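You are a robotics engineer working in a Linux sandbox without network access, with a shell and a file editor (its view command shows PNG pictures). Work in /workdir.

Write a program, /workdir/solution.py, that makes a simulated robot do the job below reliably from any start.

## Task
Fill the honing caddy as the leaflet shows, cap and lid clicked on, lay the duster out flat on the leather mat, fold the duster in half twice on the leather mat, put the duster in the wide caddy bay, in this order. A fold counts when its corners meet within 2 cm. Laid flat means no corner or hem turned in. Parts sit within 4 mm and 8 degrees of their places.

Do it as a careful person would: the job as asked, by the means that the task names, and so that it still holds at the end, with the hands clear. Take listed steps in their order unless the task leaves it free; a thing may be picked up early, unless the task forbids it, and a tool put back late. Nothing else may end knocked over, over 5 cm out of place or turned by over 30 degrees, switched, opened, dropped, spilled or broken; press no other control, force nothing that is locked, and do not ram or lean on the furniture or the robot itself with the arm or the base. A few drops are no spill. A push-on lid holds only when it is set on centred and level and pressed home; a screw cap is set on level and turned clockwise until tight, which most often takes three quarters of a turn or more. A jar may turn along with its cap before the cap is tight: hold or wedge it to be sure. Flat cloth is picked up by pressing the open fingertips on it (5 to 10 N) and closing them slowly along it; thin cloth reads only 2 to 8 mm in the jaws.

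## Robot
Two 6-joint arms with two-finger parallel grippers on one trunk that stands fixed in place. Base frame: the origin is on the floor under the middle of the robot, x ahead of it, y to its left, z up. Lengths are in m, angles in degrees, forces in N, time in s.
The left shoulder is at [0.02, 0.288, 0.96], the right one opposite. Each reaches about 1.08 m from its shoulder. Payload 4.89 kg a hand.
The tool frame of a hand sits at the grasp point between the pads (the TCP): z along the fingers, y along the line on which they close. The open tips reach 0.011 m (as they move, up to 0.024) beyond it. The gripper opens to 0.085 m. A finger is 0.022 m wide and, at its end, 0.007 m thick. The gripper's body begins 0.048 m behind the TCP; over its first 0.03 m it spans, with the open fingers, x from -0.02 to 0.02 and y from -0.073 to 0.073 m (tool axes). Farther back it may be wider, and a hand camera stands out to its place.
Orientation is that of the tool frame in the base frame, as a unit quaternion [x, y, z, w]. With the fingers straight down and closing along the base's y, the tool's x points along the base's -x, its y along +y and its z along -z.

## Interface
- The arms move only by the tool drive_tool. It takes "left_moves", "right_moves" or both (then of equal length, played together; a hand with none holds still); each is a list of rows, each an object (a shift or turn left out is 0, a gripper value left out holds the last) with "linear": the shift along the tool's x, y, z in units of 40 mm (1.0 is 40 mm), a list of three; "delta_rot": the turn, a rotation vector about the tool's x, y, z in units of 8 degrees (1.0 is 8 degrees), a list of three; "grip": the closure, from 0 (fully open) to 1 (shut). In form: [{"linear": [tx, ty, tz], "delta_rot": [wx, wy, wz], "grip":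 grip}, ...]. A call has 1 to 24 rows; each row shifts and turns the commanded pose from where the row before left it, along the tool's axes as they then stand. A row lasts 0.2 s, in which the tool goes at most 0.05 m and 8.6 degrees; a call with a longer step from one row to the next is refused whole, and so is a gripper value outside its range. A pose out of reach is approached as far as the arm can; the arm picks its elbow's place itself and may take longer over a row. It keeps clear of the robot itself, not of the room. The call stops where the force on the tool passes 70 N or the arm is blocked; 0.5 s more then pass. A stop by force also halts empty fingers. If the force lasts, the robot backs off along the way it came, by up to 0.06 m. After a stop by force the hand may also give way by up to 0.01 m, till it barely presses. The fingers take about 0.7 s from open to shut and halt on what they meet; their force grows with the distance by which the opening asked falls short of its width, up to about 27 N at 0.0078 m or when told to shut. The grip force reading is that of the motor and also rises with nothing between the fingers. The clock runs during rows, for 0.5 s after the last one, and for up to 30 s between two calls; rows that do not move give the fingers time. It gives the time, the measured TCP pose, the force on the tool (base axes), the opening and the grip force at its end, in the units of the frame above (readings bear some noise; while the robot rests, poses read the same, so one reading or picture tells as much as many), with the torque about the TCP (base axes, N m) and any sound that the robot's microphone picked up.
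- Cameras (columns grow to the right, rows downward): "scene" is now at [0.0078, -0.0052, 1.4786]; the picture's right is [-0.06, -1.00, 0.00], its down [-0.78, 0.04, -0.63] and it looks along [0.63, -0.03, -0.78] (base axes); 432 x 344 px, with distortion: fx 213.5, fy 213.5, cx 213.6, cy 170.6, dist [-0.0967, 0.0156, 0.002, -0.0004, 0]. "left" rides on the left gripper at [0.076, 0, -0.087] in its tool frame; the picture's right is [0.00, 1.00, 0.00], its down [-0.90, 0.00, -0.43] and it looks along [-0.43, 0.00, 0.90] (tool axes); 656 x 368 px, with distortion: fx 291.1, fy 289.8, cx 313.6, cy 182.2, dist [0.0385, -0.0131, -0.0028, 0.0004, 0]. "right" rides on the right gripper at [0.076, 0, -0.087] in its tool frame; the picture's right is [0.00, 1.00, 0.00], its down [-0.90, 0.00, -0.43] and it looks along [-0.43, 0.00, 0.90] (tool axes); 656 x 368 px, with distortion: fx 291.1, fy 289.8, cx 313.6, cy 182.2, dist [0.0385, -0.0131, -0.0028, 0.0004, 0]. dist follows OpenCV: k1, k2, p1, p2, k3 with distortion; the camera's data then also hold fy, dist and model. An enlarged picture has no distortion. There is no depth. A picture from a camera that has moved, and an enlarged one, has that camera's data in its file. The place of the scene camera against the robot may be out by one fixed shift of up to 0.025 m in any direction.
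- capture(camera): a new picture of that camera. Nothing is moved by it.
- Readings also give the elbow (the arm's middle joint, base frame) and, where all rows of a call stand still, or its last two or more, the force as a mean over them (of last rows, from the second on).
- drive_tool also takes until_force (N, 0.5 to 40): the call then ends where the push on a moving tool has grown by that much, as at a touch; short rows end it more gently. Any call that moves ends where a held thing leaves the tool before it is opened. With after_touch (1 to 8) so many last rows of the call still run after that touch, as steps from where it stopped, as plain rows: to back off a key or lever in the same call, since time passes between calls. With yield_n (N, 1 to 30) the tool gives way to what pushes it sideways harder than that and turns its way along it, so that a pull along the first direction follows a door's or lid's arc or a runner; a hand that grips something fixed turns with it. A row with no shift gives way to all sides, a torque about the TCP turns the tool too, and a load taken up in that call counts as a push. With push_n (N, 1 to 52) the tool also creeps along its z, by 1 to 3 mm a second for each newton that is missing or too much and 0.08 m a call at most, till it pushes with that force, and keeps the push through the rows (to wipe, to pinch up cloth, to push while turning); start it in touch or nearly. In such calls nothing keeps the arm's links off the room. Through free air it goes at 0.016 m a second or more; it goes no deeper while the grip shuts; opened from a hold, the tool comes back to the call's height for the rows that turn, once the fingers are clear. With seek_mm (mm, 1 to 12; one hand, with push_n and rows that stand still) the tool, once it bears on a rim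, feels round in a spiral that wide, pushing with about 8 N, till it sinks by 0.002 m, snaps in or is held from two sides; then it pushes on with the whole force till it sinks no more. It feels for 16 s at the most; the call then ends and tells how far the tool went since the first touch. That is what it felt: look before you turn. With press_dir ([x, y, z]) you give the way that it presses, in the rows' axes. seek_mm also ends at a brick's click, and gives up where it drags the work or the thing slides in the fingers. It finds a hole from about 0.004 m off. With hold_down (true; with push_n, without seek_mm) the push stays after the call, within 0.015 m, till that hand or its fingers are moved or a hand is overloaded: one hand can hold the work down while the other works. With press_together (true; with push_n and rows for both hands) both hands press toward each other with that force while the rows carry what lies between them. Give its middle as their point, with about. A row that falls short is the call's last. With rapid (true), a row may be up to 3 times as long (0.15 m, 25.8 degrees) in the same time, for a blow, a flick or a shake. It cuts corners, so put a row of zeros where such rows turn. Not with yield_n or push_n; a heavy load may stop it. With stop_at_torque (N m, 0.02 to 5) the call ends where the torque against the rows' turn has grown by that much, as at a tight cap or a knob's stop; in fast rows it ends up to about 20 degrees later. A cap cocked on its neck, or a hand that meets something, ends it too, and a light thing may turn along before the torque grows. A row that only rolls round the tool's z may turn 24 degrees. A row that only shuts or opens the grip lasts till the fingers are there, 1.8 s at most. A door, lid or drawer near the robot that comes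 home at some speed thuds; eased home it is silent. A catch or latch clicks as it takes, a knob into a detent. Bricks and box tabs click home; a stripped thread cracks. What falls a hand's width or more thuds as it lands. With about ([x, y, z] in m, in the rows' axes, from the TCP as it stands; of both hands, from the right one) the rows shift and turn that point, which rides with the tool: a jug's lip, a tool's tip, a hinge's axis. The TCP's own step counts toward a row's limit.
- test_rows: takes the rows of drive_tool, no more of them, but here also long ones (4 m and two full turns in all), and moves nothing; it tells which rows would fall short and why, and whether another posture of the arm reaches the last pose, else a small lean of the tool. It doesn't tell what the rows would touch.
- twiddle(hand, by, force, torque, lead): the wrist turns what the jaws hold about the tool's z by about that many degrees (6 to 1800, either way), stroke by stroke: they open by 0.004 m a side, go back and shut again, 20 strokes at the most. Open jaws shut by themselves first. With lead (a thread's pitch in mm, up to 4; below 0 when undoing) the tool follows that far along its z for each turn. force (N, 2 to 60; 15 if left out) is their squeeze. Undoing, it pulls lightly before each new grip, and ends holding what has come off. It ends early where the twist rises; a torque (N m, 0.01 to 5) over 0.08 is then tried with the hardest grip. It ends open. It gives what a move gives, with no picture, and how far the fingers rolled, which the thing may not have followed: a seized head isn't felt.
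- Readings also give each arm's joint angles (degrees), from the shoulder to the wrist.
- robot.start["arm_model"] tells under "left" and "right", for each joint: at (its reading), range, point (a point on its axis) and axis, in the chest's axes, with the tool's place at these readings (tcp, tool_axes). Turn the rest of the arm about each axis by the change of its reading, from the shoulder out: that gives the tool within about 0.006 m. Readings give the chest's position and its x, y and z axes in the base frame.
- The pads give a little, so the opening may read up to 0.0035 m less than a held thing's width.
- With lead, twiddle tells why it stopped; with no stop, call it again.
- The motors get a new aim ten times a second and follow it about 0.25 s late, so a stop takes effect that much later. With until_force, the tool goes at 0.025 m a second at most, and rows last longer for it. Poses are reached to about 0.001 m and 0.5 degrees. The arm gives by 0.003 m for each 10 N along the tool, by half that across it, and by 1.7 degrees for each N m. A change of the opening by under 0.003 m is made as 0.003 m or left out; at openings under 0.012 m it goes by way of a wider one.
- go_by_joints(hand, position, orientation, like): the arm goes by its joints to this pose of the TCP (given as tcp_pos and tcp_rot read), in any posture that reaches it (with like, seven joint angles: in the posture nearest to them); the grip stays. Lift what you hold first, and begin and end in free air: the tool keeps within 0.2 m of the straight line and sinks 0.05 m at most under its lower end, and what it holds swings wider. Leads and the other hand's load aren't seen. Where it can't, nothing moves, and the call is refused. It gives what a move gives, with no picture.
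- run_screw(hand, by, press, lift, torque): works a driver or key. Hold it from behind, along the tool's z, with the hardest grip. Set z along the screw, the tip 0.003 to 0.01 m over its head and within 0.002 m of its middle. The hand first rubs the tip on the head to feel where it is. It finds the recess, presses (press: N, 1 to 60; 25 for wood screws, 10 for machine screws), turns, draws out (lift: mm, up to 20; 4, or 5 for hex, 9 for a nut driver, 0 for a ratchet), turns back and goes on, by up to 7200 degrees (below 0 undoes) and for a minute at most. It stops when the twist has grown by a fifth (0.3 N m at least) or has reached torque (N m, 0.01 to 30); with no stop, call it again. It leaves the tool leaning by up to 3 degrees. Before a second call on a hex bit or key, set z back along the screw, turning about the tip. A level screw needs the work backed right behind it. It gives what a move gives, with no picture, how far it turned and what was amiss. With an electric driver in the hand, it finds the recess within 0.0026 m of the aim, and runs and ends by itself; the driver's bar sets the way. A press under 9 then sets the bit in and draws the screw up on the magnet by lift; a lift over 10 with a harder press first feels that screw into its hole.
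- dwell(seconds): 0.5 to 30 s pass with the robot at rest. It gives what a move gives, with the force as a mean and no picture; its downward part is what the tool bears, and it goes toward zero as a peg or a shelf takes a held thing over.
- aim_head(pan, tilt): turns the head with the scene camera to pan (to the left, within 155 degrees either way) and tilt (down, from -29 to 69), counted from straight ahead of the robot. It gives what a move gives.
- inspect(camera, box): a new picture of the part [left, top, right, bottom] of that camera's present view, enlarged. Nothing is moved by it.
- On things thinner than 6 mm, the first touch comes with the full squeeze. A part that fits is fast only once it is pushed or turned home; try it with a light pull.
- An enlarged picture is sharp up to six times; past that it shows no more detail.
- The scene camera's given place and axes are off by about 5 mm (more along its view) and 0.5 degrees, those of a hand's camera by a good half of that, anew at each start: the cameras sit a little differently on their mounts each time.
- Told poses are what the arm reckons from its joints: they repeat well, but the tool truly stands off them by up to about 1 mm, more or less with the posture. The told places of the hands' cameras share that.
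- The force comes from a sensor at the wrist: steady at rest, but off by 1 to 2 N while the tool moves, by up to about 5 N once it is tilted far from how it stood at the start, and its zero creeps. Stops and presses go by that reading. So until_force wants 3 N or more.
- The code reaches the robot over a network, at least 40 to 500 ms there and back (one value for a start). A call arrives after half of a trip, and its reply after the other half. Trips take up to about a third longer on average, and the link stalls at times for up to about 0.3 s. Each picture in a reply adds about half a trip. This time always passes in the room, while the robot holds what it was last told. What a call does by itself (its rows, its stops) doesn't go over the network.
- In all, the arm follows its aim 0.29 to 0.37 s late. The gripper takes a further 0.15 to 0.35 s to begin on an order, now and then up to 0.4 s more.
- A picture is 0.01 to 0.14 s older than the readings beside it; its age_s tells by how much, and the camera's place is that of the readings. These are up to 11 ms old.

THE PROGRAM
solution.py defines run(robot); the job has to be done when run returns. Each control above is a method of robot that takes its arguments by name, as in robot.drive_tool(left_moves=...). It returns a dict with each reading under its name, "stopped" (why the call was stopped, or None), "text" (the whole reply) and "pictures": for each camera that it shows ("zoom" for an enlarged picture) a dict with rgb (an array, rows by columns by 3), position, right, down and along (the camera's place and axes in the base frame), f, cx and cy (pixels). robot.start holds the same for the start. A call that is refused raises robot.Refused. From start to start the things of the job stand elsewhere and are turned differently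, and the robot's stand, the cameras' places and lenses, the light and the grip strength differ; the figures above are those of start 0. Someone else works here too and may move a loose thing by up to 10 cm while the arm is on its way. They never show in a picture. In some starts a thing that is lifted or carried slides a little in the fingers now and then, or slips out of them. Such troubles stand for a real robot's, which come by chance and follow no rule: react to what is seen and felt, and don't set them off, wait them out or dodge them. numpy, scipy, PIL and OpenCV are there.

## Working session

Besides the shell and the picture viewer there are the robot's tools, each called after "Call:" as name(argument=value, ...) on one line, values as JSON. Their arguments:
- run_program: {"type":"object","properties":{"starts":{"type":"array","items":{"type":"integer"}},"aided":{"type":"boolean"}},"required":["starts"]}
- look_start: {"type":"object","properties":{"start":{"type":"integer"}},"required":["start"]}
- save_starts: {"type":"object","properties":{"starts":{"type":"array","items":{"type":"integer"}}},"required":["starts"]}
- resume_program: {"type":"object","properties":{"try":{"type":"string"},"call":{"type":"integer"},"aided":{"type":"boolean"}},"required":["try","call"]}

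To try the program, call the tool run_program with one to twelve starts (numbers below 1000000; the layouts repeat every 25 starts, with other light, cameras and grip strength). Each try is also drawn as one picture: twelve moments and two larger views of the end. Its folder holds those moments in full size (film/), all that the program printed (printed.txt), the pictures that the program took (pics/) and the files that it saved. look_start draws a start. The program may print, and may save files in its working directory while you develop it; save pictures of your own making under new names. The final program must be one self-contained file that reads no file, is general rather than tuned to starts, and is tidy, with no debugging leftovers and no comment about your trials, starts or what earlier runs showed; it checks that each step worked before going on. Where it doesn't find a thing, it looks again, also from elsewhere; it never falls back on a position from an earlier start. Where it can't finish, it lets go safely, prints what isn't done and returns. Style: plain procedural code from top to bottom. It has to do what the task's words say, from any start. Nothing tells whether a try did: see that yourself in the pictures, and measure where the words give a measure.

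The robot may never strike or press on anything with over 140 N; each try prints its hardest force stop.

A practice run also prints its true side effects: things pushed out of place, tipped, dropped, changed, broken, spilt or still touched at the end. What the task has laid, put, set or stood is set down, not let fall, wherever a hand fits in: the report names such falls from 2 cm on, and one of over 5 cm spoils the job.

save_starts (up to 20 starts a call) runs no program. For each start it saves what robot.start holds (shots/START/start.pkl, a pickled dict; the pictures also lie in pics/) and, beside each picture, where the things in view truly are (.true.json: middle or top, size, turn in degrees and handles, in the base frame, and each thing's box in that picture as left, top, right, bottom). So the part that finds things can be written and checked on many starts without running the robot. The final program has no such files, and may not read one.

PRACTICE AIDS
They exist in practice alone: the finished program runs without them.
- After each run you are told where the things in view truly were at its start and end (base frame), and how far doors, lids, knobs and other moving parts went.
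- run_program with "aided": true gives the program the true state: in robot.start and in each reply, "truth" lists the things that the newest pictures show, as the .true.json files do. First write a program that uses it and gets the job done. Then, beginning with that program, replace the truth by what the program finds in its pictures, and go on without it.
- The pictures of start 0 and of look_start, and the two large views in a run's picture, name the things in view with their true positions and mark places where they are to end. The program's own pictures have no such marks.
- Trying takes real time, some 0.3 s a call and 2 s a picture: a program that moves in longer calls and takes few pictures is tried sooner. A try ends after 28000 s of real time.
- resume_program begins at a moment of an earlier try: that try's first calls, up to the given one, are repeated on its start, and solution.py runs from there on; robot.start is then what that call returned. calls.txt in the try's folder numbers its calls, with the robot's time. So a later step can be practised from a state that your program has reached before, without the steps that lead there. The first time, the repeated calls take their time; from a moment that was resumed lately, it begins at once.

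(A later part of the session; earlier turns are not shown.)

Call:
run_program(starts=[3,4,7,8,9,10,11,13,17,19,21,24], aided=true)

```text
start 3: the program ran to its end; ended at 62 s after 33 calls; force stops 0; side effects: none; picture: runs/014_start3/film.png
truly, at the start (base frame, m): honing caddy middle [0.903, -0.193, 0.755], turned -47.0 degrees; coarse bench stone middle [0.779, -0.276, 0.761], turned -46.0 degrees; coarse slip stone middle [0.856, -0.391, 0.746], turned 0.0 degrees; medium bench stone middle [0.69, -0.197, 0.761], turned -41.0 degrees; medium slip stone middle [0.752, -0.324, 0.746], turned -135.0 degrees; fine bench stone middle [0.873, -0.358, 0.761], turned -46.0 degrees; fine slip stone middle [0.663, -0.233, 0.746], turned 0.0 degrees; brass wire brush middle [0.96, -0.434, 0.746], turned -139.0 degrees; honing oil bottle middle [1.024, -0.451, 0.79], turned 156.0 degrees; polishing paste pot middle [1.1, -0.368, 0.764], turned -112.0 degrees; nozzle cap middle [0.669, -0.046, 0.754], turned -24.0 degrees; paste pot lid middle [0.584, -0.115, 0.746], turned -23.0 degrees; duster middle [0.492, 0.023, 0.754], its own corners [[0.6, -0.018, 0.749], [0.553, -0.046, 0.744], [0.377, 0.07, 0.741], [0.547, 0.117, 0.741]], 41% lying open; leather mat top [0.721, 0.163, 0.743], turned -45.0 degrees; wide caddy bay top [0.853, -0.139, 0.748], turned -47.0 degrees
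truly, at the end (base frame, m): honing caddy middle [0.903, -0.193, 0.755], turned -47.0 degrees; coarse bench stone middle [0.779, -0.276, 0.761], turned -46.0 degrees; coarse slip stone middle [0.856, -0.391, 0.746], turned 0.0 degrees; medium bench stone middle [0.69, -0.197, 0.761], turned -41.0 degrees; medium slip stone middle [0.752, -0.324, 0.746], turned -135.0 degrees; fine bench stone middle [0.873, -0.358, 0.761], turned -46.0 degrees; fine slip stone middle [0.663, -0.233, 0.746], turned 0.0 degrees; brass wire brush middle [0.96, -0.434, 0.746], turned -139.0 degrees; honing oil bottle middle [1.024, -0.451, 0.79], turned 156.0 degrees; polishing paste pot middle [1.1, -0.368, 0.764], turned -112.0 degrees; nozzle cap middle [0.669, -0.046, 0.754], turned -24.0 degrees; paste pot lid middle [0.584, -0.115, 0.746], turned -23.0 degrees; duster middle [0.494, 0.023, 0.753], its own corners [[0.6, -0.018, 0.749], [0.553, -0.046, 0.744], [0.387, 0.071, 0.741], [0.546, 0.118, 0.741]], 42% lying open; leather mat top [0.721, 0.163, 0.743], turned -45.0 degrees; wide caddy bay top [0.853, -0.139, 0.748], turned -47.0 degrees
[ 0.46  0.46 -0.76] [ 0.5  -0.49 -0.71] [-0.13 -0.2  -0.97] [-0.18  0.37 -0.91] 42
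0.024 0.016
closed 0.7654 [0.9 0.8 7.5] 0.0 0.0
closed 0.7654 [-0.8 -0.1  8. ] 0.0 0.0

start 4: the program ran to its end; ended at 67 s after 33 calls; force stops 0; side effects: duster is still touched; picture: runs/014_start4/film.png
truly, at the start (base frame, m): honing caddy middle [0.825, -0.261, 0.755], turned -42.0 degrees; coarse bench stone middle [0.746, -0.381, 0.761], turned -38.0 degrees; coarse slip stone middle [0.807, -0.495, 0.746], turned -135.0 degrees; medium bench stone middle [0.622, -0.268, 0.761], turned -38.0 degrees; medium slip stone middle [0.707, -0.426, 0.746], turned 0.0 degrees; fine bench stone middle [1.006, -0.477, 0.761], turned -74.0 degrees; fine slip stone middle [0.564, -0.292, 0.746], turned -135.0 degrees; brass wire brush middle [0.905, -0.528, 0.746], turned -145.0 degrees; honing oil bottle middle [1.024, -0.37, 0.79], turned -45.0 degrees; polishing paste pot middle [1.096, -0.403, 0.764], turned -76.0 degrees; nozzle cap middle [0.583, -0.111, 0.754], turned -167.0 degrees; paste pot lid middle [0.495, -0.175, 0.746], turned -115.0 degrees; duster middle [0.407, -0.077, 0.755], its own corners [[0.514, -0.102, 0.752], [0.467, -0.132, 0.746], [0.295, -0.036, 0.741], [0.454, 0.014, 0.741]], 39% lying open; leather mat top [0.651, 0.092, 0.743], turned -45.0 degrees; wide caddy bay top [0.771, -0.211, 0.748], turned -42.0 degrees
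truly, at the end (base frame, m): honing caddy middle [0.825, -0.261, 0.755], turned -42.0 degrees; coarse bench stone middle [0.746, -0.381, 0.761], turned -38.0 degrees; coarse slip stone middle [0.807, -0.495, 0.746], turned -135.0 degrees; medium bench stone middle [0.622, -0.268, 0.761], turned -38.0 degrees; medium slip stone middle [0.707, -0.426, 0.746], turned 0.0 degrees; fine bench stone middle [1.006, -0.477, 0.761], turned -74.0 degrees; fine slip stone middle [0.564, -0.292, 0.746], turned -135.0 degrees; brass wire brush middle [0.905, -0.528, 0.746], turned -145.0 degrees; honing oil bottle middle [1.024, -0.37, 0.79], turned -45.0 degrees; polishing paste pot middle [1.096, -0.403, 0.764], turned -76.0 degrees; nozzle cap middle [0.583, -0.111, 0.754], turned -167.0 degrees; paste pot lid middle [0.495, -0.175, 0.746], turned -115.0 degrees; duster middle [0.411, -0.071, 0.755], its own corners [[0.513, -0.112, 0.755], [0.466, -0.133, 0.746], [0.31, -0.031, 0.741], [0.462, 0.01, 0.751]], 41% lying open; leather mat top [0.651, 0.092, 0.743], turned -45.0 degrees; wide caddy bay top [0.771, -0.211, 0.748], turned -42.0 degrees
[ 0.46  0.46 -0.76] [ 0.5  -0.5  -0.71] [-0.15 -0.21 -0.97] [-0.29  0.33 -0.9 ] 41
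0.024 0.016
   #27 t=47.2 stopped in row 12 (left hand): the held thing left the tool
closed 0.7656 [-0.1  1.1  1.5] 0.004 0.0036
closed 0.7652 [-4.1 -3.8 19.8] 0.0 0.0

start 7: the program ran to its end; ended at 80 s after 44 calls; force stops 0; side effects: none; picture: runs/014_start7/film.png
truly, at the start (base frame, m): honing caddy middle [0.82, -0.248, 0.755], turned -45.0 degrees; coarse bench stone middle [0.715, -0.364, 0.761], turned 139.0 degrees; coarse slip stone middle [0.827, -0.453, 0.746], turned 0.0 degrees; medium bench stone middle [0.625, -0.253, 0.761], turned -45.0 degrees; medium slip stone middle [0.675, -0.413, 0.746], turned 0.0 degrees; fine bench stone middle [1.03, -0.47, 0.761], turned -110.0 degrees; fine slip stone middle [0.581, -0.275, 0.746], turned -135.0 degrees; brass wire brush middle [0.964, -0.428, 0.746], turned -114.0 degrees; honing oil bottle middle [0.928, -0.566, 0.79], turned 1.0 degrees; polishing paste pot middle [1.078, -0.358, 0.764], turned 71.0 degrees; nozzle cap middle [0.489, -0.133, 0.754], turned 66.0 degrees; paste pot lid middle [0.564, -0.153, 0.746], turned -6.0 degrees; duster middle [0.391, -0.041, 0.755], its own corners [[0.502, -0.069, 0.749], [0.451, -0.095, 0.743], [0.271, -0.013, 0.741], [0.428, 0.066, 0.741]], 42% lying open; leather mat top [0.651, 0.092, 0.743], turned -45.0 degrees; wide caddy bay top [0.768, -0.196, 0.748], turned -45.0 degrees
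truly, at the end (base frame, m): honing caddy middle [0.82, -0.248, 0.755], turned -45.0 degrees; coarse bench stone middle [0.715, -0.364, 0.761], turned 139.0 degrees; coarse slip stone middle [0.827, -0.453, 0.746], turned 0.0 degrees; medium bench stone middle [0.625, -0.253, 0.761], turned -45.0 degrees; medium slip stone middle [0.675, -0.413, 0.746], turned 0.0 degrees; fine bench stone middle [1.03, -0.47, 0.761], turned -110.0 degrees; fine slip stone middle [0.581, -0.275, 0.746], turned -135.0 degrees; brass wire brush middle [0.964, -0.428, 0.746], turned -114.0 degrees; honing oil bottle middle [0.928, -0.566, 0.79], turned 1.0 degrees; polishing paste pot middle [1.078, -0.358, 0.764], turned 71.0 degrees; nozzle cap middle [0.489, -0.133, 0.754], turned 66.0 degrees; paste pot lid middle [0.564, -0.153, 0.746], turned -6.0 degrees; duster middle [0.631, 0.091, 0.746], its own corners [[0.799, 0.083, 0.744], [0.653, -0.05, 0.744], [0.508, 0.067, 0.756], [0.626, 0.238, 0.744]], 80% lying open; leather mat top [0.651, 0.092, 0.743], turned -45.0 degrees; wide caddy bay top [0.768, -0.196, 0.748], turned -45.0 degrees; honing caddy leaflet middle [1.033, -0.093, 0.873], turned -44.0 degrees
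[ 0.46  0.46 -0.76] [ 0.5  -0.5  -0.71] [-0.14 -0.19 -0.97] [-0.28  0.34 -0.9 ] 37
0.03 0.02
closed 0.7651 [ 0.6 -1.8  7. ] 0.0022 0.0022
closed 0.7664 [-0.8 -0.8  2.2] 0.0007 0.0007
   #36 t=64.4 stopped in row 7 (right hand): touch
0.15846390756257403 -1.8384776310850235 0.07071067811865477
  cloth [[111, 98, 1], [102, -99, 1], [-86, -119, 15], [-120, 81, 1]] 0.8 0.76 # 39 168 71.7
  cloth [[111, 98, 1], [102, -99, 1], [-83, -119, 13], [-121, 86, 1]] 0.8 0.765 # 41 176 75.2

start 8: the program ran to its end; ended at 66 s after 33 calls; force stops 0; side effects: duster is still touched; picture: runs/014_start8/film.png
truly, at the start (base frame, m): honing caddy middle [0.818, -0.24, 0.755], turned -45.0 degrees; coarse bench stone middle [0.735, -0.384, 0.761], turned -43.0 degrees; coarse slip stone middle [0.831, -0.477, 0.746], turned 0.0 degrees; medium bench stone middle [0.576, -0.134, 0.761], turned -111.0 degrees; medium slip stone middle [0.701, -0.432, 0.746], turned 45.0 degrees; fine bench stone middle [0.784, -0.54, 0.761], turned -48.0 degrees; fine slip stone middle [0.625, -0.262, 0.746], turned 0.0 degrees; brass wire brush middle [0.948, -0.444, 0.746], turned -134.0 degrees; honing oil bottle middle [1.019, -0.524, 0.79], turned 46.0 degrees; polishing paste pot middle [1.086, -0.441, 0.764], turned -119.0 degrees; nozzle cap middle [0.675, -0.309, 0.754], turned -111.0 degrees; paste pot lid middle [0.535, -0.237, 0.746], turned 152.0 degrees; duster middle [0.387, -0.039, 0.754], its own corners [[0.498, -0.07, 0.752], [0.438, -0.119, 0.741], [0.253, -0.055, 0.729], [0.415, 0.081, 0.741]], 45% lying open; leather mat top [0.651, 0.092, 0.743], turned -45.0 degrees; wide caddy bay top [0.766, -0.188, 0.748], turned -45.0 degrees
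truly, at the end (base frame, m): honing caddy middle [0.818, -0.24, 0.755], turned -45.0 degrees; coarse bench stone middle [0.735, -0.384, 0.761], turned -43.0 degrees; coarse slip stone middle [0.831, -0.477, 0.746], turned 0.0 degrees; medium bench stone middle [0.576, -0.134, 0.761], turned -111.0 degrees; medium slip stone middle [0.701, -0.432, 0.746], turned 45.0 degrees; fine bench stone middle [0.784, -0.54, 0.761], turned -48.0 degrees; fine slip stone middle [0.625, -0.262, 0.746], turned 0.0 degrees; brass wire brush middle [0.948, -0.444, 0.746], turned -134.0 degrees; honing oil bottle middle [1.019, -0.524, 0.79], turned 46.0 degrees; polishing paste pot middle [1.086, -0.441, 0.764], turned -119.0 degrees; nozzle cap middle [0.675, -0.309, 0.754], turned -111.0 degrees; paste pot lid middle [0.535, -0.237, 0.746], turned 152.0 degrees; duster middle [0.388, -0.032, 0.753], its own corners [[0.499, -0.074, 0.751], [0.442, -0.117, 0.743], [0.234, -0.033, 0.733], [0.409, 0.071, 0.773]], 53% lying open; leather mat top [0.651, 0.092, 0.743], turned -45.0 degrees; wide caddy bay top [0.766, -0.188, 0.748], turned -45.0 degrees
[ 0.46  0.46 -0.76] [ 0.5  -0.49 -0.72] [-0.14 -0.2  -0.97] [-0.28  0.34 -0.9 ] 43
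0.03 0.012
closed 0.7647 [0.1 0.3 2.9] 0.0016 0.0016
closed 0.7583 [-2.1 -1.9  1. ] 0.0 0.0

start 9: the program ran to its end; ended at 55 s after 33 calls; force stops 0; side effects: none; picture: runs/014_start9/film.png
truly, at the start (base frame, m): honing caddy middle [0.888, -0.176, 0.755], turned -44.0 degrees; coarse bench stone middle [0.791, -0.298, 0.761], turned -46.0 degrees; coarse slip stone middle [0.889, -0.381, 0.746], turned 0.0 degrees; medium bench stone middle [0.698, -0.178, 0.761], turned -51.0 degrees; medium slip stone middle [0.765, -0.32, 0.746], turned 0.0 degrees; fine bench stone middle [0.833, -0.446, 0.761], turned -52.0 degrees; fine slip stone middle [0.624, -0.195, 0.746], turned 0.0 degrees; brass wire brush middle [1.023, -0.418, 0.746], turned -139.0 degrees; honing oil bottle middle [1.13, -0.387, 0.79], turned 33.0 degrees; polishing paste pot middle [1.067, -0.471, 0.764], turned -176.0 degrees; nozzle cap middle [0.634, -0.04, 0.754], turned -16.0 degrees; paste pot lid middle [0.606, -0.097, 0.746], turned -143.0 degrees; duster middle [0.466, 0.028, 0.755], its own corners [[0.573, 0.006, 0.75], [0.531, -0.033, 0.743], [0.359, 0.069, 0.741], [0.514, 0.134, 0.741]], 43% lying open; leather mat top [0.721, 0.162, 0.743], turned -45.0 degrees; wide caddy bay top [0.836, -0.125, 0.748], turned -44.0 degrees
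truly, at the end (base frame, m): honing caddy middle [0.888, -0.176, 0.755], turned -44.0 degrees; coarse bench stone middle [0.791, -0.298, 0.761], turned -46.0 degrees; coarse slip stone middle [0.889, -0.381, 0.746], turned 0.0 degrees; medium bench stone middle [0.698, -0.178, 0.761], turned -51.0 degrees; medium slip stone middle [0.765, -0.32, 0.746], turned 0.0 degrees; fine bench stone middle [0.833, -0.446, 0.761], turned -52.0 degrees; fine slip stone middle [0.624, -0.195, 0.746], turned 0.0 degrees; brass wire brush middle [1.023, -0.418, 0.746], turned -139.0 degrees; honing oil bottle middle [1.13, -0.387, 0.79], turned 33.0 degrees; polishing paste pot middle [1.067, -0.471, 0.764], turned -176.0 degrees; nozzle cap middle [0.634, -0.04, 0.754], turned -16.0 degrees; paste pot lid middle [0.606, -0.097, 0.746], turned -143.0 degrees; duster middle [0.468, 0.03, 0.753], its own corners [[0.575, 0.002, 0.752], [0.532, -0.032, 0.744], [0.363, 0.07, 0.741], [0.516, 0.135, 0.741]], 43% lying open; leather mat top [0.721, 0.162, 0.743], turned -45.0 degrees; wide caddy bay top [0.836, -0.125, 0.748], turned -44.0 degrees
[ 0.47  0.45 -0.76] [ 0.49 -0.49 -0.72] [-0.14 -0.2  -0.97] [-0.17  0.36 -0.92] 35
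0.024 0.016
closed 0.7652 [-1.8  0.6  8. ] 0.0 0.0
closed 0.7656 [-1.9 -1.4  7.7] 0.0 0.0

start 10: the program ran to its end; ended at 54 s after 33 calls; force stops 0; side effects: none; picture: runs/014_start10/film.png
truly, at the start (base frame, m): honing caddy middle [0.912, -0.152, 0.755], turned -48.0 degrees; coarse bench stone middle [0.754, -0.349, 0.761], turned 136.0 degrees; coarse slip stone middle [0.862, -0.406, 0.746], turned 0.0 degrees; medium bench stone middle [0.694, -0.152, 0.761], turned -38.0 degrees; medium slip stone middle [0.746, -0.277, 0.746], turned -135.0 degrees; fine bench stone middle [0.85, -0.306, 0.761], turned -54.0 degrees; fine slip stone middle [0.648, -0.177, 0.746], turned -135.0 degrees; brass wire brush middle [0.972, -0.424, 0.746], turned -128.0 degrees; honing oil bottle middle [1.111, -0.344, 0.79], turned -124.0 degrees; polishing paste pot middle [0.997, -0.515, 0.764], turned -168.0 degrees; nozzle cap middle [0.691, -0.227, 0.754], turned 119.0 degrees; paste pot lid middle [0.605, -0.086, 0.746], turned 0.0 degrees; duster middle [0.47, 0.04, 0.755], its own corners [[0.567, -0.025, 0.754], [0.504, -0.042, 0.75], [0.339, 0.075, 0.741], [0.518, 0.16, 0.744]], 47% lying open; leather mat top [0.721, 0.162, 0.743], turned -45.0 degrees; wide caddy bay top [0.863, -0.097, 0.748], turned -48.0 degrees
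truly, at the end (base frame, m): honing caddy middle [0.912, -0.152, 0.755], turned -48.0 degrees; coarse bench stone middle [0.754, -0.349, 0.761], turned 136.0 degrees; coarse slip stone middle [0.862, -0.406, 0.746], turned 0.0 degrees; medium bench stone middle [0.694, -0.152, 0.761], turned -38.0 degrees; medium slip stone middle [0.746, -0.277, 0.746], turned -135.0 degrees; fine bench stone middle [0.85, -0.306, 0.761], turned -54.0 degrees; fine slip stone middle [0.648, -0.177, 0.746], turned -135.0 degrees; brass wire brush middle [0.972, -0.424, 0.746], turned -128.0 degrees; honing oil bottle middle [1.111, -0.344, 0.79], turned -124.0 degrees; polishing paste pot middle [0.997, -0.515, 0.764], turned -168.0 degrees; nozzle cap middle [0.691, -0.227, 0.754], turned 119.0 degrees; paste pot lid middle [0.605, -0.086, 0.746], turned 0.0 degrees; duster middle [0.465, 0.042, 0.753], its own corners [[0.563, -0.026, 0.755], [0.499, -0.044, 0.753], [0.321, 0.055, 0.747], [0.511, 0.153, 0.748]], 52% lying open; leather mat top [0.721, 0.162, 0.743], turned -45.0 degrees; wide caddy bay top [0.863, -0.097, 0.748], turned -48.0 degrees
[ 0.46  0.45 -0.76] [ 0.5  -0.49 -0.71] [-0.13 -0.19 -0.97] [-0.06  0.39 -0.92] 37
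0.03 0.012
   #28 t=41.5 stopped in row 2 (left hand): the held thing left the tool
closed 0.767 [0.7 3.1 8.1] 0.0 0.0
closed 0.7652 [-0.8 -1.5  8. ] 0.0 0.0

start 11: the program ran to its end; ended at 98 s after 43 calls; force stops 0; side effects: none; picture: runs/014_start11/film.png
truly, at the start (base frame, m): honing caddy middle [0.821, -0.231, 0.755], turned -49.0 degrees; coarse bench stone middle [0.493, -0.235, 0.761], turned -40.0 degrees; coarse slip stone middle [0.815, -0.481, 0.746], turned -135.0 degrees; medium bench stone middle [0.658, -0.284, 0.761], turned -31.0 degrees; medium slip stone middle [0.701, -0.416, 0.746], turned -135.0 degrees; fine bench stone middle [0.748, -0.381, 0.761], turned -60.0 degrees; fine slip stone middle [0.608, -0.299, 0.746], turned 0.0 degrees; brass wire brush middle [0.898, -0.546, 0.746], turned -152.0 degrees; honing oil bottle middle [0.984, -0.411, 0.79], turned 106.0 degrees; polishing paste pot middle [1.078, -0.456, 0.764], turned 125.0 degrees; nozzle cap middle [0.617, -0.135, 0.754], turned -137.0 degrees; paste pot lid middle [0.533, -0.185, 0.746], turned 18.0 degrees; duster middle [0.415, -0.044, 0.756], its own corners [[0.51, -0.093, 0.754], [0.453, -0.107, 0.746], [0.275, -0.004, 0.742], [0.494, 0.047, 0.744]], 44% lying open; leather mat top [0.651, 0.092, 0.743], turned -45.0 degrees; wide caddy bay top [0.772, -0.176, 0.748], turned -49.0 degrees
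truly, at the end (base frame, m): honing caddy middle [0.821, -0.231, 0.755], turned -49.0 degrees; coarse bench stone middle [0.493, -0.235, 0.761], turned -40.0 degrees; coarse slip stone middle [0.815, -0.481, 0.746], turned -135.0 degrees; medium bench stone middle [0.658, -0.284, 0.761], turned -31.0 degrees; medium slip stone middle [0.701, -0.416, 0.746], turned -135.0 degrees; fine bench stone middle [0.748, -0.381, 0.761], turned -60.0 degrees; fine slip stone middle [0.608, -0.299, 0.746], turned 0.0 degrees; brass wire brush middle [0.898, -0.546, 0.746], turned -152.0 degrees; honing oil bottle middle [0.984, -0.411, 0.79], turned 106.0 degrees; polishing paste pot middle [1.078, -0.456, 0.764], turned 125.0 degrees; nozzle cap middle [0.617, -0.135, 0.754], turned -137.0 degrees; paste pot lid middle [0.533, -0.185, 0.746], turned 18.0 degrees; duster middle [0.777, 0.085, 0.753], its own corners [[0.865, 0.144, 0.741], [0.684, -0.015, 0.744], [0.698, 0.148, 0.746], [0.822, 0.186, 0.741]], 36% lying open; leather mat top [0.651, 0.092, 0.743], turned -45.0 degrees; wide caddy bay top [0.772, -0.176, 0.748], turned -49.0 degrees; honing caddy leaflet middle [1.027, -0.101, 0.873], turned -44.0 degrees
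[ 0.46  0.46 -0.76] [ 0.5  -0.49 -0.71] [-0.14 -0.19 -0.97] [-0.29  0.36 -0.89] 41
0.03 0.012
closed 0.7671 [-0.1  1.5  9.5] 0.0029 0.0017
closed 0.7652 [-0.3  0.6  4. ] 0.0017 0.0017
0.23045715436931002 -0.3535533905932738 0.6363961030678927
   #38 t=86.2 the left forearm leant on something, up to 39 N | stops so far: 1 | stopped in row 9 (left hand): the arm was blocked
  cloth [[107, 117, 25], [123, -113, 15], [91, -134, 256], [88, 92, 263]] 0.22 1.006 # 38 207 86.2
   #39 t=89.6 the left forearm leant on something, up to 6 N | stops so far: 1
   #40 t=92.0 stops so far: 1
  cloth [[115, 188, -2], [99, -52, 1], [-6, 73, 3], [54, 187, -2]] 0.36 0.79 # 40 218 92.0
   #41 t=94.7 stops so far: 1
   #42 t=97.0 stops so far: 1

start 13: the program ran to its end; ended at 79 s after 43 calls; force stops 0; side effects: none; picture: runs/014_start13/film.png
truly, at the start (base frame, m): honing caddy middle [0.832, -0.305, 0.755], turned -46.0 degrees; coarse bench stone middle [0.728, -0.406, 0.761], turned -35.0 degrees; coarse slip stone middle [0.78, -0.553, 0.746], turned 0.0 degrees; medium bench stone middle [0.619, -0.315, 0.761], turned -62.0 degrees; medium slip stone middle [0.697, -0.487, 0.746], turned -135.0 degrees; fine bench stone middle [0.929, -0.658, 0.761], turned 23.0 degrees; fine slip stone middle [0.592, -0.369, 0.746], turned 0.0 degrees; brass wire brush middle [0.856, -0.595, 0.746], turned -150.0 degrees; honing oil bottle middle [1.01, -0.445, 0.79], turned 79.0 degrees; polishing paste pot middle [1.114, -0.439, 0.764], turned 141.0 degrees; nozzle cap middle [0.544, -0.188, 0.754], turned -105.0 degrees; paste pot lid middle [0.472, -0.234, 0.746], turned -147.0 degrees; duster middle [0.411, -0.122, 0.756], its own corners [[0.515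, -0.157, 0.741], [0.457, -0.202, 0.744], [0.289, -0.079, 0.741], [0.465, -0.052, 0.741]], 37% lying open; leather mat top [0.651, 0.021, 0.743], turned -45.0 degrees; wide caddy bay top [0.781, -0.252, 0.748], turned -46.0 degrees
truly, at the end (base frame, m): honing caddy middle [0.832, -0.305, 0.755], turned -46.0 degrees; coarse bench stone middle [0.728, -0.406, 0.761], turned -35.0 degrees; coarse slip stone middle [0.78, -0.553, 0.746], turned 0.0 degrees; medium bench stone middle [0.619, -0.315, 0.761], turned -62.0 degrees; medium slip stone middle [0.697, -0.487, 0.746], turned -135.0 degrees; fine bench stone middle [0.929, -0.658, 0.761], turned 23.0 degrees; fine slip stone middle [0.592, -0.369, 0.746], turned 0.0 degrees; brass wire brush middle [0.856, -0.595, 0.746], turned -150.0 degrees; honing oil bottle middle [1.01, -0.445, 0.79], turned 79.0 degrees; polishing paste pot middle [1.114, -0.439, 0.764], turned 141.0 degrees; nozzle cap middle [0.544, -0.188, 0.754], turned -105.0 degrees; paste pot lid middle [0.472, -0.234, 0.746], turned -147.0 degrees; duster middle [0.727, -0.033, 0.757], its own corners [[0.84, 0.019, 0.745], [0.691, -0.14, 0.744], [0.629, -0.061, 0.744], [0.723, 0.096, 0.746]], 38% lying open; leather mat top [0.651, 0.021, 0.743], turned -45.0 degrees; wide caddy bay top [0.781, -0.252, 0.748], turned -46.0 degrees; honing caddy leaflet middle [1.039, -0.164, 0.873], turned -45.0 degrees
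[ 0.46  0.46 -0.76] [ 0.49 -0.49 -0.72] [-0.13 -0.2  -0.97] [-0.29  0.35 -0.89] 37
0.03 0.012
closed 0.765 [0.3 0.9 7.4] 0.004 0.0016
closed 0.7653 [0.  1.1 5.4] 0.0008 0.0008
   #36 t=68.0 stopped in row 15 (right hand): touch
0.18398986385124588 -1.7677669529663687 2.262741699796952
   #38 t=70.5 the left forearm leant on something, up to 33 N | stops so far: 1 | stopped in row 9 (left hand): the arm was blocked
  cloth [[101, 93, 23], [144, -120, 32], [78, -119, 241], [105, 84, 270]] 0.16 1.013 # 38 170 70.5
   #39 t=73.3 stops so far: 1
   #40 t=74.4 the left forearm leant on something, up to 20 N | stops so far: 2 | stopped in row 3 (left hand): the arm was blocked
  cloth [[135, 132, 2], [142, -86, 1], [42, -74, 1], [-2, 104, 3]] 0.38 0.791 # 40 179 74.4
   #41 t=76.7 stops so far: 2
   #42 t=78.7 stops so far: 2

start 17: the program ran to its end; ended at 64 s after 33 calls; force stops 0; side effects: duster is still touched; picture: runs/014_start17/film.png
truly, at the start (base frame, m): honing caddy middle [0.871, -0.188, 0.755], turned -50.0 degrees; coarse bench stone middle [0.829, -0.403, 0.761], turned -53.0 degrees; coarse slip stone middle [0.814, -0.444, 0.746], turned 0.0 degrees; medium bench stone middle [0.591, -0.134, 0.761], turned -57.0 degrees; medium slip stone middle [0.734, -0.37, 0.746], turned 0.0 degrees; fine bench stone middle [1.075, -0.477, 0.761], turned -176.0 degrees; fine slip stone middle [0.586, -0.228, 0.746], turned 0.0 degrees; brass wire brush middle [0.984, -0.416, 0.746], turned -139.0 degrees; honing oil bottle middle [0.975, -0.526, 0.79], turned -170.0 degrees; polishing paste pot middle [1.1, -0.324, 0.764], turned -33.0 degrees; nozzle cap middle [0.779, -0.304, 0.754], turned 24.0 degrees; paste pot lid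 middle [0.497, -0.153, 0.746], turned -93.0 degrees; duster middle [0.414, -0.007, 0.752], its own corners [[0.529, -0.042, 0.751], [0.479, -0.072, 0.748], [0.299, 0.025, 0.741], [0.437, 0.116, 0.741]], 46% lying open; leather mat top [0.686, 0.127, 0.743], turned -45.0 degrees; wide caddy bay top [0.824, -0.132, 0.748], turned -50.0 degrees
truly, at the end (base frame, m): honing caddy middle [0.871, -0.188, 0.755], turned -50.0 degrees; coarse bench stone middle [0.829, -0.403, 0.761], turned -53.0 degrees; coarse slip stone middle [0.814, -0.444, 0.746], turned 0.0 degrees; medium bench stone middle [0.591, -0.134, 0.761], turned -57.0 degrees; medium slip stone middle [0.734, -0.37, 0.746], turned 0.0 degrees; fine bench stone middle [1.075, -0.477, 0.761], turned -176.0 degrees; brass wire brush middle [0.984, -0.416, 0.746], turned -139.0 degrees; honing oil bottle middle [0.975, -0.526, 0.79], turned -170.0 degrees; polishing paste pot middle [1.1, -0.324, 0.764], turned -33.0 degrees; nozzle cap middle [0.779, -0.304, 0.754], turned 24.0 degrees; duster middle [0.417, 0.001, 0.754], its own corners [[0.526, -0.044, 0.753], [0.48, -0.072, 0.748], [0.312, 0.037, 0.741], [0.43, 0.103, 0.763]], 44% lying open; leather mat top [0.686, 0.127, 0.743], turned -45.0 degrees; wide caddy bay top [0.824, -0.132, 0.748], turned -50.0 degrees
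[ 0.46  0.46 -0.76] [ 0.5  -0.49 -0.72] [-0.13 -0.19 -0.97] [-0.19  0.39 -0.9 ] 37
0.03 0.02
closed 0.7655 [-1.2  0.   8.6] 0.0019 0.0019
closed 0.765 [-2.4  1.1 11.1] 0.0 0.0

start 19: the program ran to its end; ended at 70 s after 33 calls; force stops 0; side effects: none; picture: runs/014_start19/film.png
truly, at the start (base frame, m): honing caddy middle [0.833, -0.243, 0.755], turned -41.0 degrees; coarse bench stone middle [0.651, -0.277, 0.761], turned 135.0 degrees; coarse slip stone middle [0.8, -0.476, 0.746], turned 0.0 degrees; medium bench stone middle [0.531, -0.281, 0.761], turned 140.0 degrees; medium slip stone middle [0.731, -0.41, 0.746], turned -135.0 degrees; fine bench stone middle [1.078, -0.452, 0.761], turned 147.0 degrees; fine slip stone middle [0.601, -0.274, 0.746], turned -135.0 degrees; brass wire brush middle [0.899, -0.515, 0.746], turned -115.0 degrees; honing oil bottle middle [0.941, -0.583, 0.79], turned 46.0 degrees; polishing paste pot middle [1.118, -0.39, 0.764], turned 153.0 degrees; nozzle cap middle [0.578, -0.132, 0.754], turned 49.0 degrees; paste pot lid middle [0.49, -0.153, 0.746], turned -44.0 degrees; duster middle [0.405, -0.039, 0.753], its own corners [[0.51, -0.092, 0.755], [0.456, -0.127, 0.743], [0.29, 0.002, 0.741], [0.45, 0.073, 0.742]], 47% lying open; leather mat top [0.651, 0.092, 0.743], turned -45.0 degrees; wide caddy bay top [0.777, -0.195, 0.748], turned -41.0 degrees
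truly, at the end (base frame, m): honing caddy middle [0.833, -0.243, 0.755], turned -41.0 degrees; coarse bench stone middle [0.651, -0.277, 0.761], turned 135.0 degrees; coarse slip stone middle [0.8, -0.476, 0.746], turned 0.0 degrees; medium slip stone middle [0.731, -0.41, 0.746], turned -135.0 degrees; fine bench stone middle [1.078, -0.452, 0.761], turned 147.0 degrees; fine slip stone middle [0.601, -0.274, 0.746], turned -135.0 degrees; brass wire brush middle [0.899, -0.515, 0.746], turned -115.0 degrees; honing oil bottle middle [0.941, -0.583, 0.79], turned 46.0 degrees; polishing paste pot middle [1.118, -0.39, 0.764], turned 153.0 degrees; nozzle cap middle [0.578, -0.132, 0.754], turned 49.0 degrees; paste pot lid middle [0.49, -0.153, 0.746], turned -44.0 degrees; duster middle [0.405, -0.039, 0.753], its own corners [[0.51, -0.091, 0.755], [0.456, -0.127, 0.743], [0.3, 0.001, 0.741], [0.448, 0.074, 0.743]], 48% lying open; leather mat top [0.651, 0.092, 0.743], turned -45.0 degrees; wide caddy bay top [0.777, -0.195, 0.748], turned -41.0 degrees
[ 0.46  0.46 -0.76] [ 0.5  -0.49 -0.72] [-0.14 -0.22 -0.97] [-0.28  0.33 -0.9 ] 46
0.03 0.012
closed 0.7653 [-1.1  0.8  8.1] 0.0 0.0
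closed 0.7654 [-1.9  0.6  8.9] 0.0 0.0

start 21: the program ran to its end; ended at 89 s after 47 calls; force stops 0; side effects: none; picture: runs/014_start21/film.png
truly, at the start (base frame, m): honing caddy middle [0.913, -0.161, 0.755], turned -49.0 degrees; coarse bench stone middle [0.823, -0.306, 0.761], turned -58.0 degrees; coarse slip stone middle [0.905, -0.4, 0.746], turned 27.0 degrees; medium bench stone middle [0.69, -0.165, 0.761], turned 136.0 degrees; medium slip stone middle [0.735, -0.291, 0.746], turned 0.0 degrees; fine bench stone middle [0.913, -0.501, 0.761], turned -42.0 degrees; fine slip stone middle [0.661, -0.23, 0.746], turned 0.0 degrees; brass wire brush middle [0.963, -0.44, 0.746], turned -127.0 degrees; honing oil bottle middle [1.136, -0.364, 0.79], turned 115.0 degrees; polishing paste pot middle [1.067, -0.464, 0.764], turned 77.0 degrees; paste pot lid middle [0.619, -0.1, 0.746], turned 143.0 degrees; duster middle [0.48, 0.039, 0.753], its own corners [[0.59, 0.007, 0.756], [0.534, -0.037, 0.743], [0.37, 0.089, 0.742], [0.54, 0.102, 0.741]], 39% lying open; leather mat top [0.721, 0.163, 0.743], turned -45.0 degrees; wide caddy bay top [0.865, -0.106, 0.748], turned -49.0 degrees
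truly, at the end (base frame, m): honing caddy middle [0.913, -0.161, 0.755], turned -49.0 degrees; coarse bench stone middle [0.823, -0.306, 0.761], turned -58.0 degrees; coarse slip stone middle [0.905, -0.4, 0.746], turned 27.0 degrees; medium bench stone middle [0.69, -0.165, 0.761], turned 136.0 degrees; medium slip stone middle [0.735, -0.291, 0.746], turned 0.0 degrees; fine bench stone middle [0.913, -0.501, 0.761], turned -42.0 degrees; fine slip stone middle [0.661, -0.23, 0.746], turned 0.0 degrees; brass wire brush middle [0.963, -0.44, 0.746], turned -127.0 degrees; honing oil bottle middle [1.136, -0.364, 0.79], turned 115.0 degrees; polishing paste pot middle [1.067, -0.464, 0.764], turned 77.0 degrees; nozzle cap middle [0.444, -0.045, 0.754], turned 63.0 degrees; paste pot lid middle [0.619, -0.1, 0.746], turned 143.0 degrees; duster middle [0.871, 0.162, 0.762], its own corners [[0.945, 0.205, 0.741], [0.772, 0.083, 0.744], [0.911, 0.201, 0.741], [0.958, 0.226, 0.741]], 32% lying open; leather mat top [0.721, 0.163, 0.743], turned -45.0 degrees; wide caddy bay top [0.865, -0.106, 0.748], turned -49.0 degrees
[ 0.46  0.46 -0.76] [ 0.49 -0.5  -0.71] [-0.13 -0.19 -0.97] [-0.06  0.41 -0.91] 37
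0.024 0.016
closed 0.7662 [0.8 0.4 7.2] 0.0016 0.0016
   #29 t=45.4 right hand out of reach, approached as far as the arm can: row 7 (row 7: the arm would meet the other arm; short by 0.049 m and 7.0 degrees)
   #30 t=47.0 right hand out of reach, approached as far as the arm can: row 1 (row 1: the arm would meet the other arm; short by 0.023 m and 3.0 degrees)
   #31 t=48.1 right hand out of reach, approached as far as the arm can: row 1 (row 1: the arm would meet the other arm; short by 0.008 m and 1.0 degrees)
   #32 t=49.1 right hand out of reach, approached as far as the arm can: row 1 (row 1: the arm would meet the robot's body; short by 0.0 m and 0.0 degrees)
   #33 t=50.1 right hand out of reach, approached as far as the arm can: row 1 (row 1: the arm would meet the other arm; short by 0.019 m and 2.0 degrees)
closed 0.868 [ 0.2 -0.6  0.1] 0.024 0.024
   #35 t=53.7 right hand out of reach, approached as far as the arm can: row 1 (row 1: the arm would meet the other arm; short by 0.014 m and 1.0 degrees)
0.22940259370809213 0.21213203435596426 -0.8485281374238571
   #42 t=80.4 the left forearm leant on something, up to 35 N | stops so far: 1 | stopped in row 10 (left hand): the arm was blocked
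  cloth [[91, 187, 64], [94, -22, 1], [92, 160, 38], [95, 117, 247]] 0.19 1.004 # 42 184 80.4
   #43 t=82.6 stops so far: 1
   #44 t=84.8 stops so far: 1
  cloth [[129, 188, -2], [93, -21, 1], [107, 161, -2], [123, 212, -2]] 0.32 0.8 # 44 191 84.8
   #45 t=87.2 stops so far: 1
   #46 t=89.2 stops so far: 1

start 24: the program ran to its end; ended at 53 s after 33 calls; force stops 0; side effects: duster is still touched; picture: runs/014_start24/film.png
truly, at the start (base frame, m): honing caddy middle [0.891, -0.177, 0.755], turned -45.0 degrees; coarse bench stone middle [0.772, -0.382, 0.761], turned -38.0 degrees; coarse slip stone middle [0.858, -0.448, 0.746], turned 0.0 degrees; medium bench stone middle [0.874, -0.373, 0.761], turned -48.0 degrees; medium slip stone middle [0.742, -0.237, 0.746], turned 0.0 degrees; fine bench stone middle [1.061, -0.439, 0.761], turned -137.0 degrees; fine slip stone middle [0.655, -0.069, 0.746], turned 0.0 degrees; brass wire brush middle [0.975, -0.409, 0.746], turned -110.0 degrees; honing oil bottle middle [1.124, -0.268, 0.79], turned 86.0 degrees; polishing paste pot middle [1.078, -0.335, 0.764], turned -68.0 degrees; nozzle cap middle [0.587, 0.044, 0.754], turned -137.0 degrees; paste pot lid middle [0.633, -0.164, 0.746], turned 160.0 degrees; duster middle [0.471, 0.027, 0.754], its own corners [[0.577, -0.013, 0.753], [0.531, -0.035, 0.745], [0.385, 0.09, 0.741], [0.514, 0.121, 0.741]], 39% lying open; leather mat top [0.721, 0.163, 0.743], turned -45.0 degrees; wide caddy bay top [0.839, -0.125, 0.748], turned -45.0 degrees
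truly, at the end (base frame, m): honing caddy middle [0.891, -0.177, 0.755], turned -45.0 degrees; medium bench stone middle [0.874, -0.373, 0.761], turned -48.0 degrees; medium slip stone middle [0.742, -0.237, 0.746], turned 0.0 degrees; fine bench stone middle [1.061, -0.439, 0.761], turned -137.0 degrees; fine slip stone middle [0.655, -0.069, 0.746], turned 0.0 degrees; brass wire brush middle [0.975, -0.409, 0.746], turned -110.0 degrees; honing oil bottle middle [1.124, -0.268, 0.79], turned 86.0 degrees; polishing paste pot middle [1.078, -0.335, 0.764], turned -68.0 degrees; nozzle cap middle [0.587, 0.044, 0.754], turned -137.0 degrees; paste pot lid middle [0.633, -0.164, 0.746], turned 160.0 degrees; duster middle [0.473, 0.03, 0.756], its own corners [[0.576, -0.018, 0.754], [0.532, -0.034, 0.745], [0.385, 0.09, 0.741], [0.501, 0.111, 0.774]], 41% lying open; leather mat top [0.721, 0.163, 0.743], turned -45.0 degrees; wide caddy bay top [0.839, -0.125, 0.748], turned -45.0 degrees
[ 0.46  0.45 -0.76] [ 0.49 -0.49 -0.72] [-0.14 -0.2  -0.97] [-0.18  0.37 -0.91] 39
0.04 0.016
closed 0.7655 [-1.3 -1.4  6.4] 0.0016 0.0016
   #29 t=44.3 right hand out of reach, approached as far as the arm can: row 7 (row 7: the arm would meet the other arm; short by 0.05 m and 7.0 degrees)
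   #30 t=46.0 right hand out of reach, approached as far as the arm can: row 1 (row 1: the arm would meet the other arm; short by 0.024 m and 3.0 degrees)
   #31 t=47.0 right hand out of reach, approached as far as the arm can: row 1 (row 1: the arm would meet the other arm; short by 0.01 m and 1.0 degrees)
   #33 t=53.4 right hand out of reach, approached as far as the arm can: row 1 (row 1: the arm would meet the other arm; short by 0.013 m and 2.0 degrees)
closed 0.8091 [0.8 0.5 0.6] 0.0 0.0
```

```bash
cd /workdir && ls -R src dev tools && ls runs
```

```text
dev:
D0.pkl
cloth1.py
clothlib.py
hook.py
main1.py
main2.py
meas1.py
meas2.py
meas3.py
survey1.py
survey2.py
t_kin.py

src:
a_kin.py
b_move.py
c_cam.py

tools:
layouts.py
mont.py
002_start1
004_start0
005_start0
006_start0
007_start0
008_start0
009_start0
010_start0
011_start1
011_start2
011_start5
011_start6
012_start1
013_start1
014_start10
014_start11
014_start13
014_start17
014_start19
014_start21
014_start24
014_start3
014_start4
014_start7
014_start8
014_start9
```

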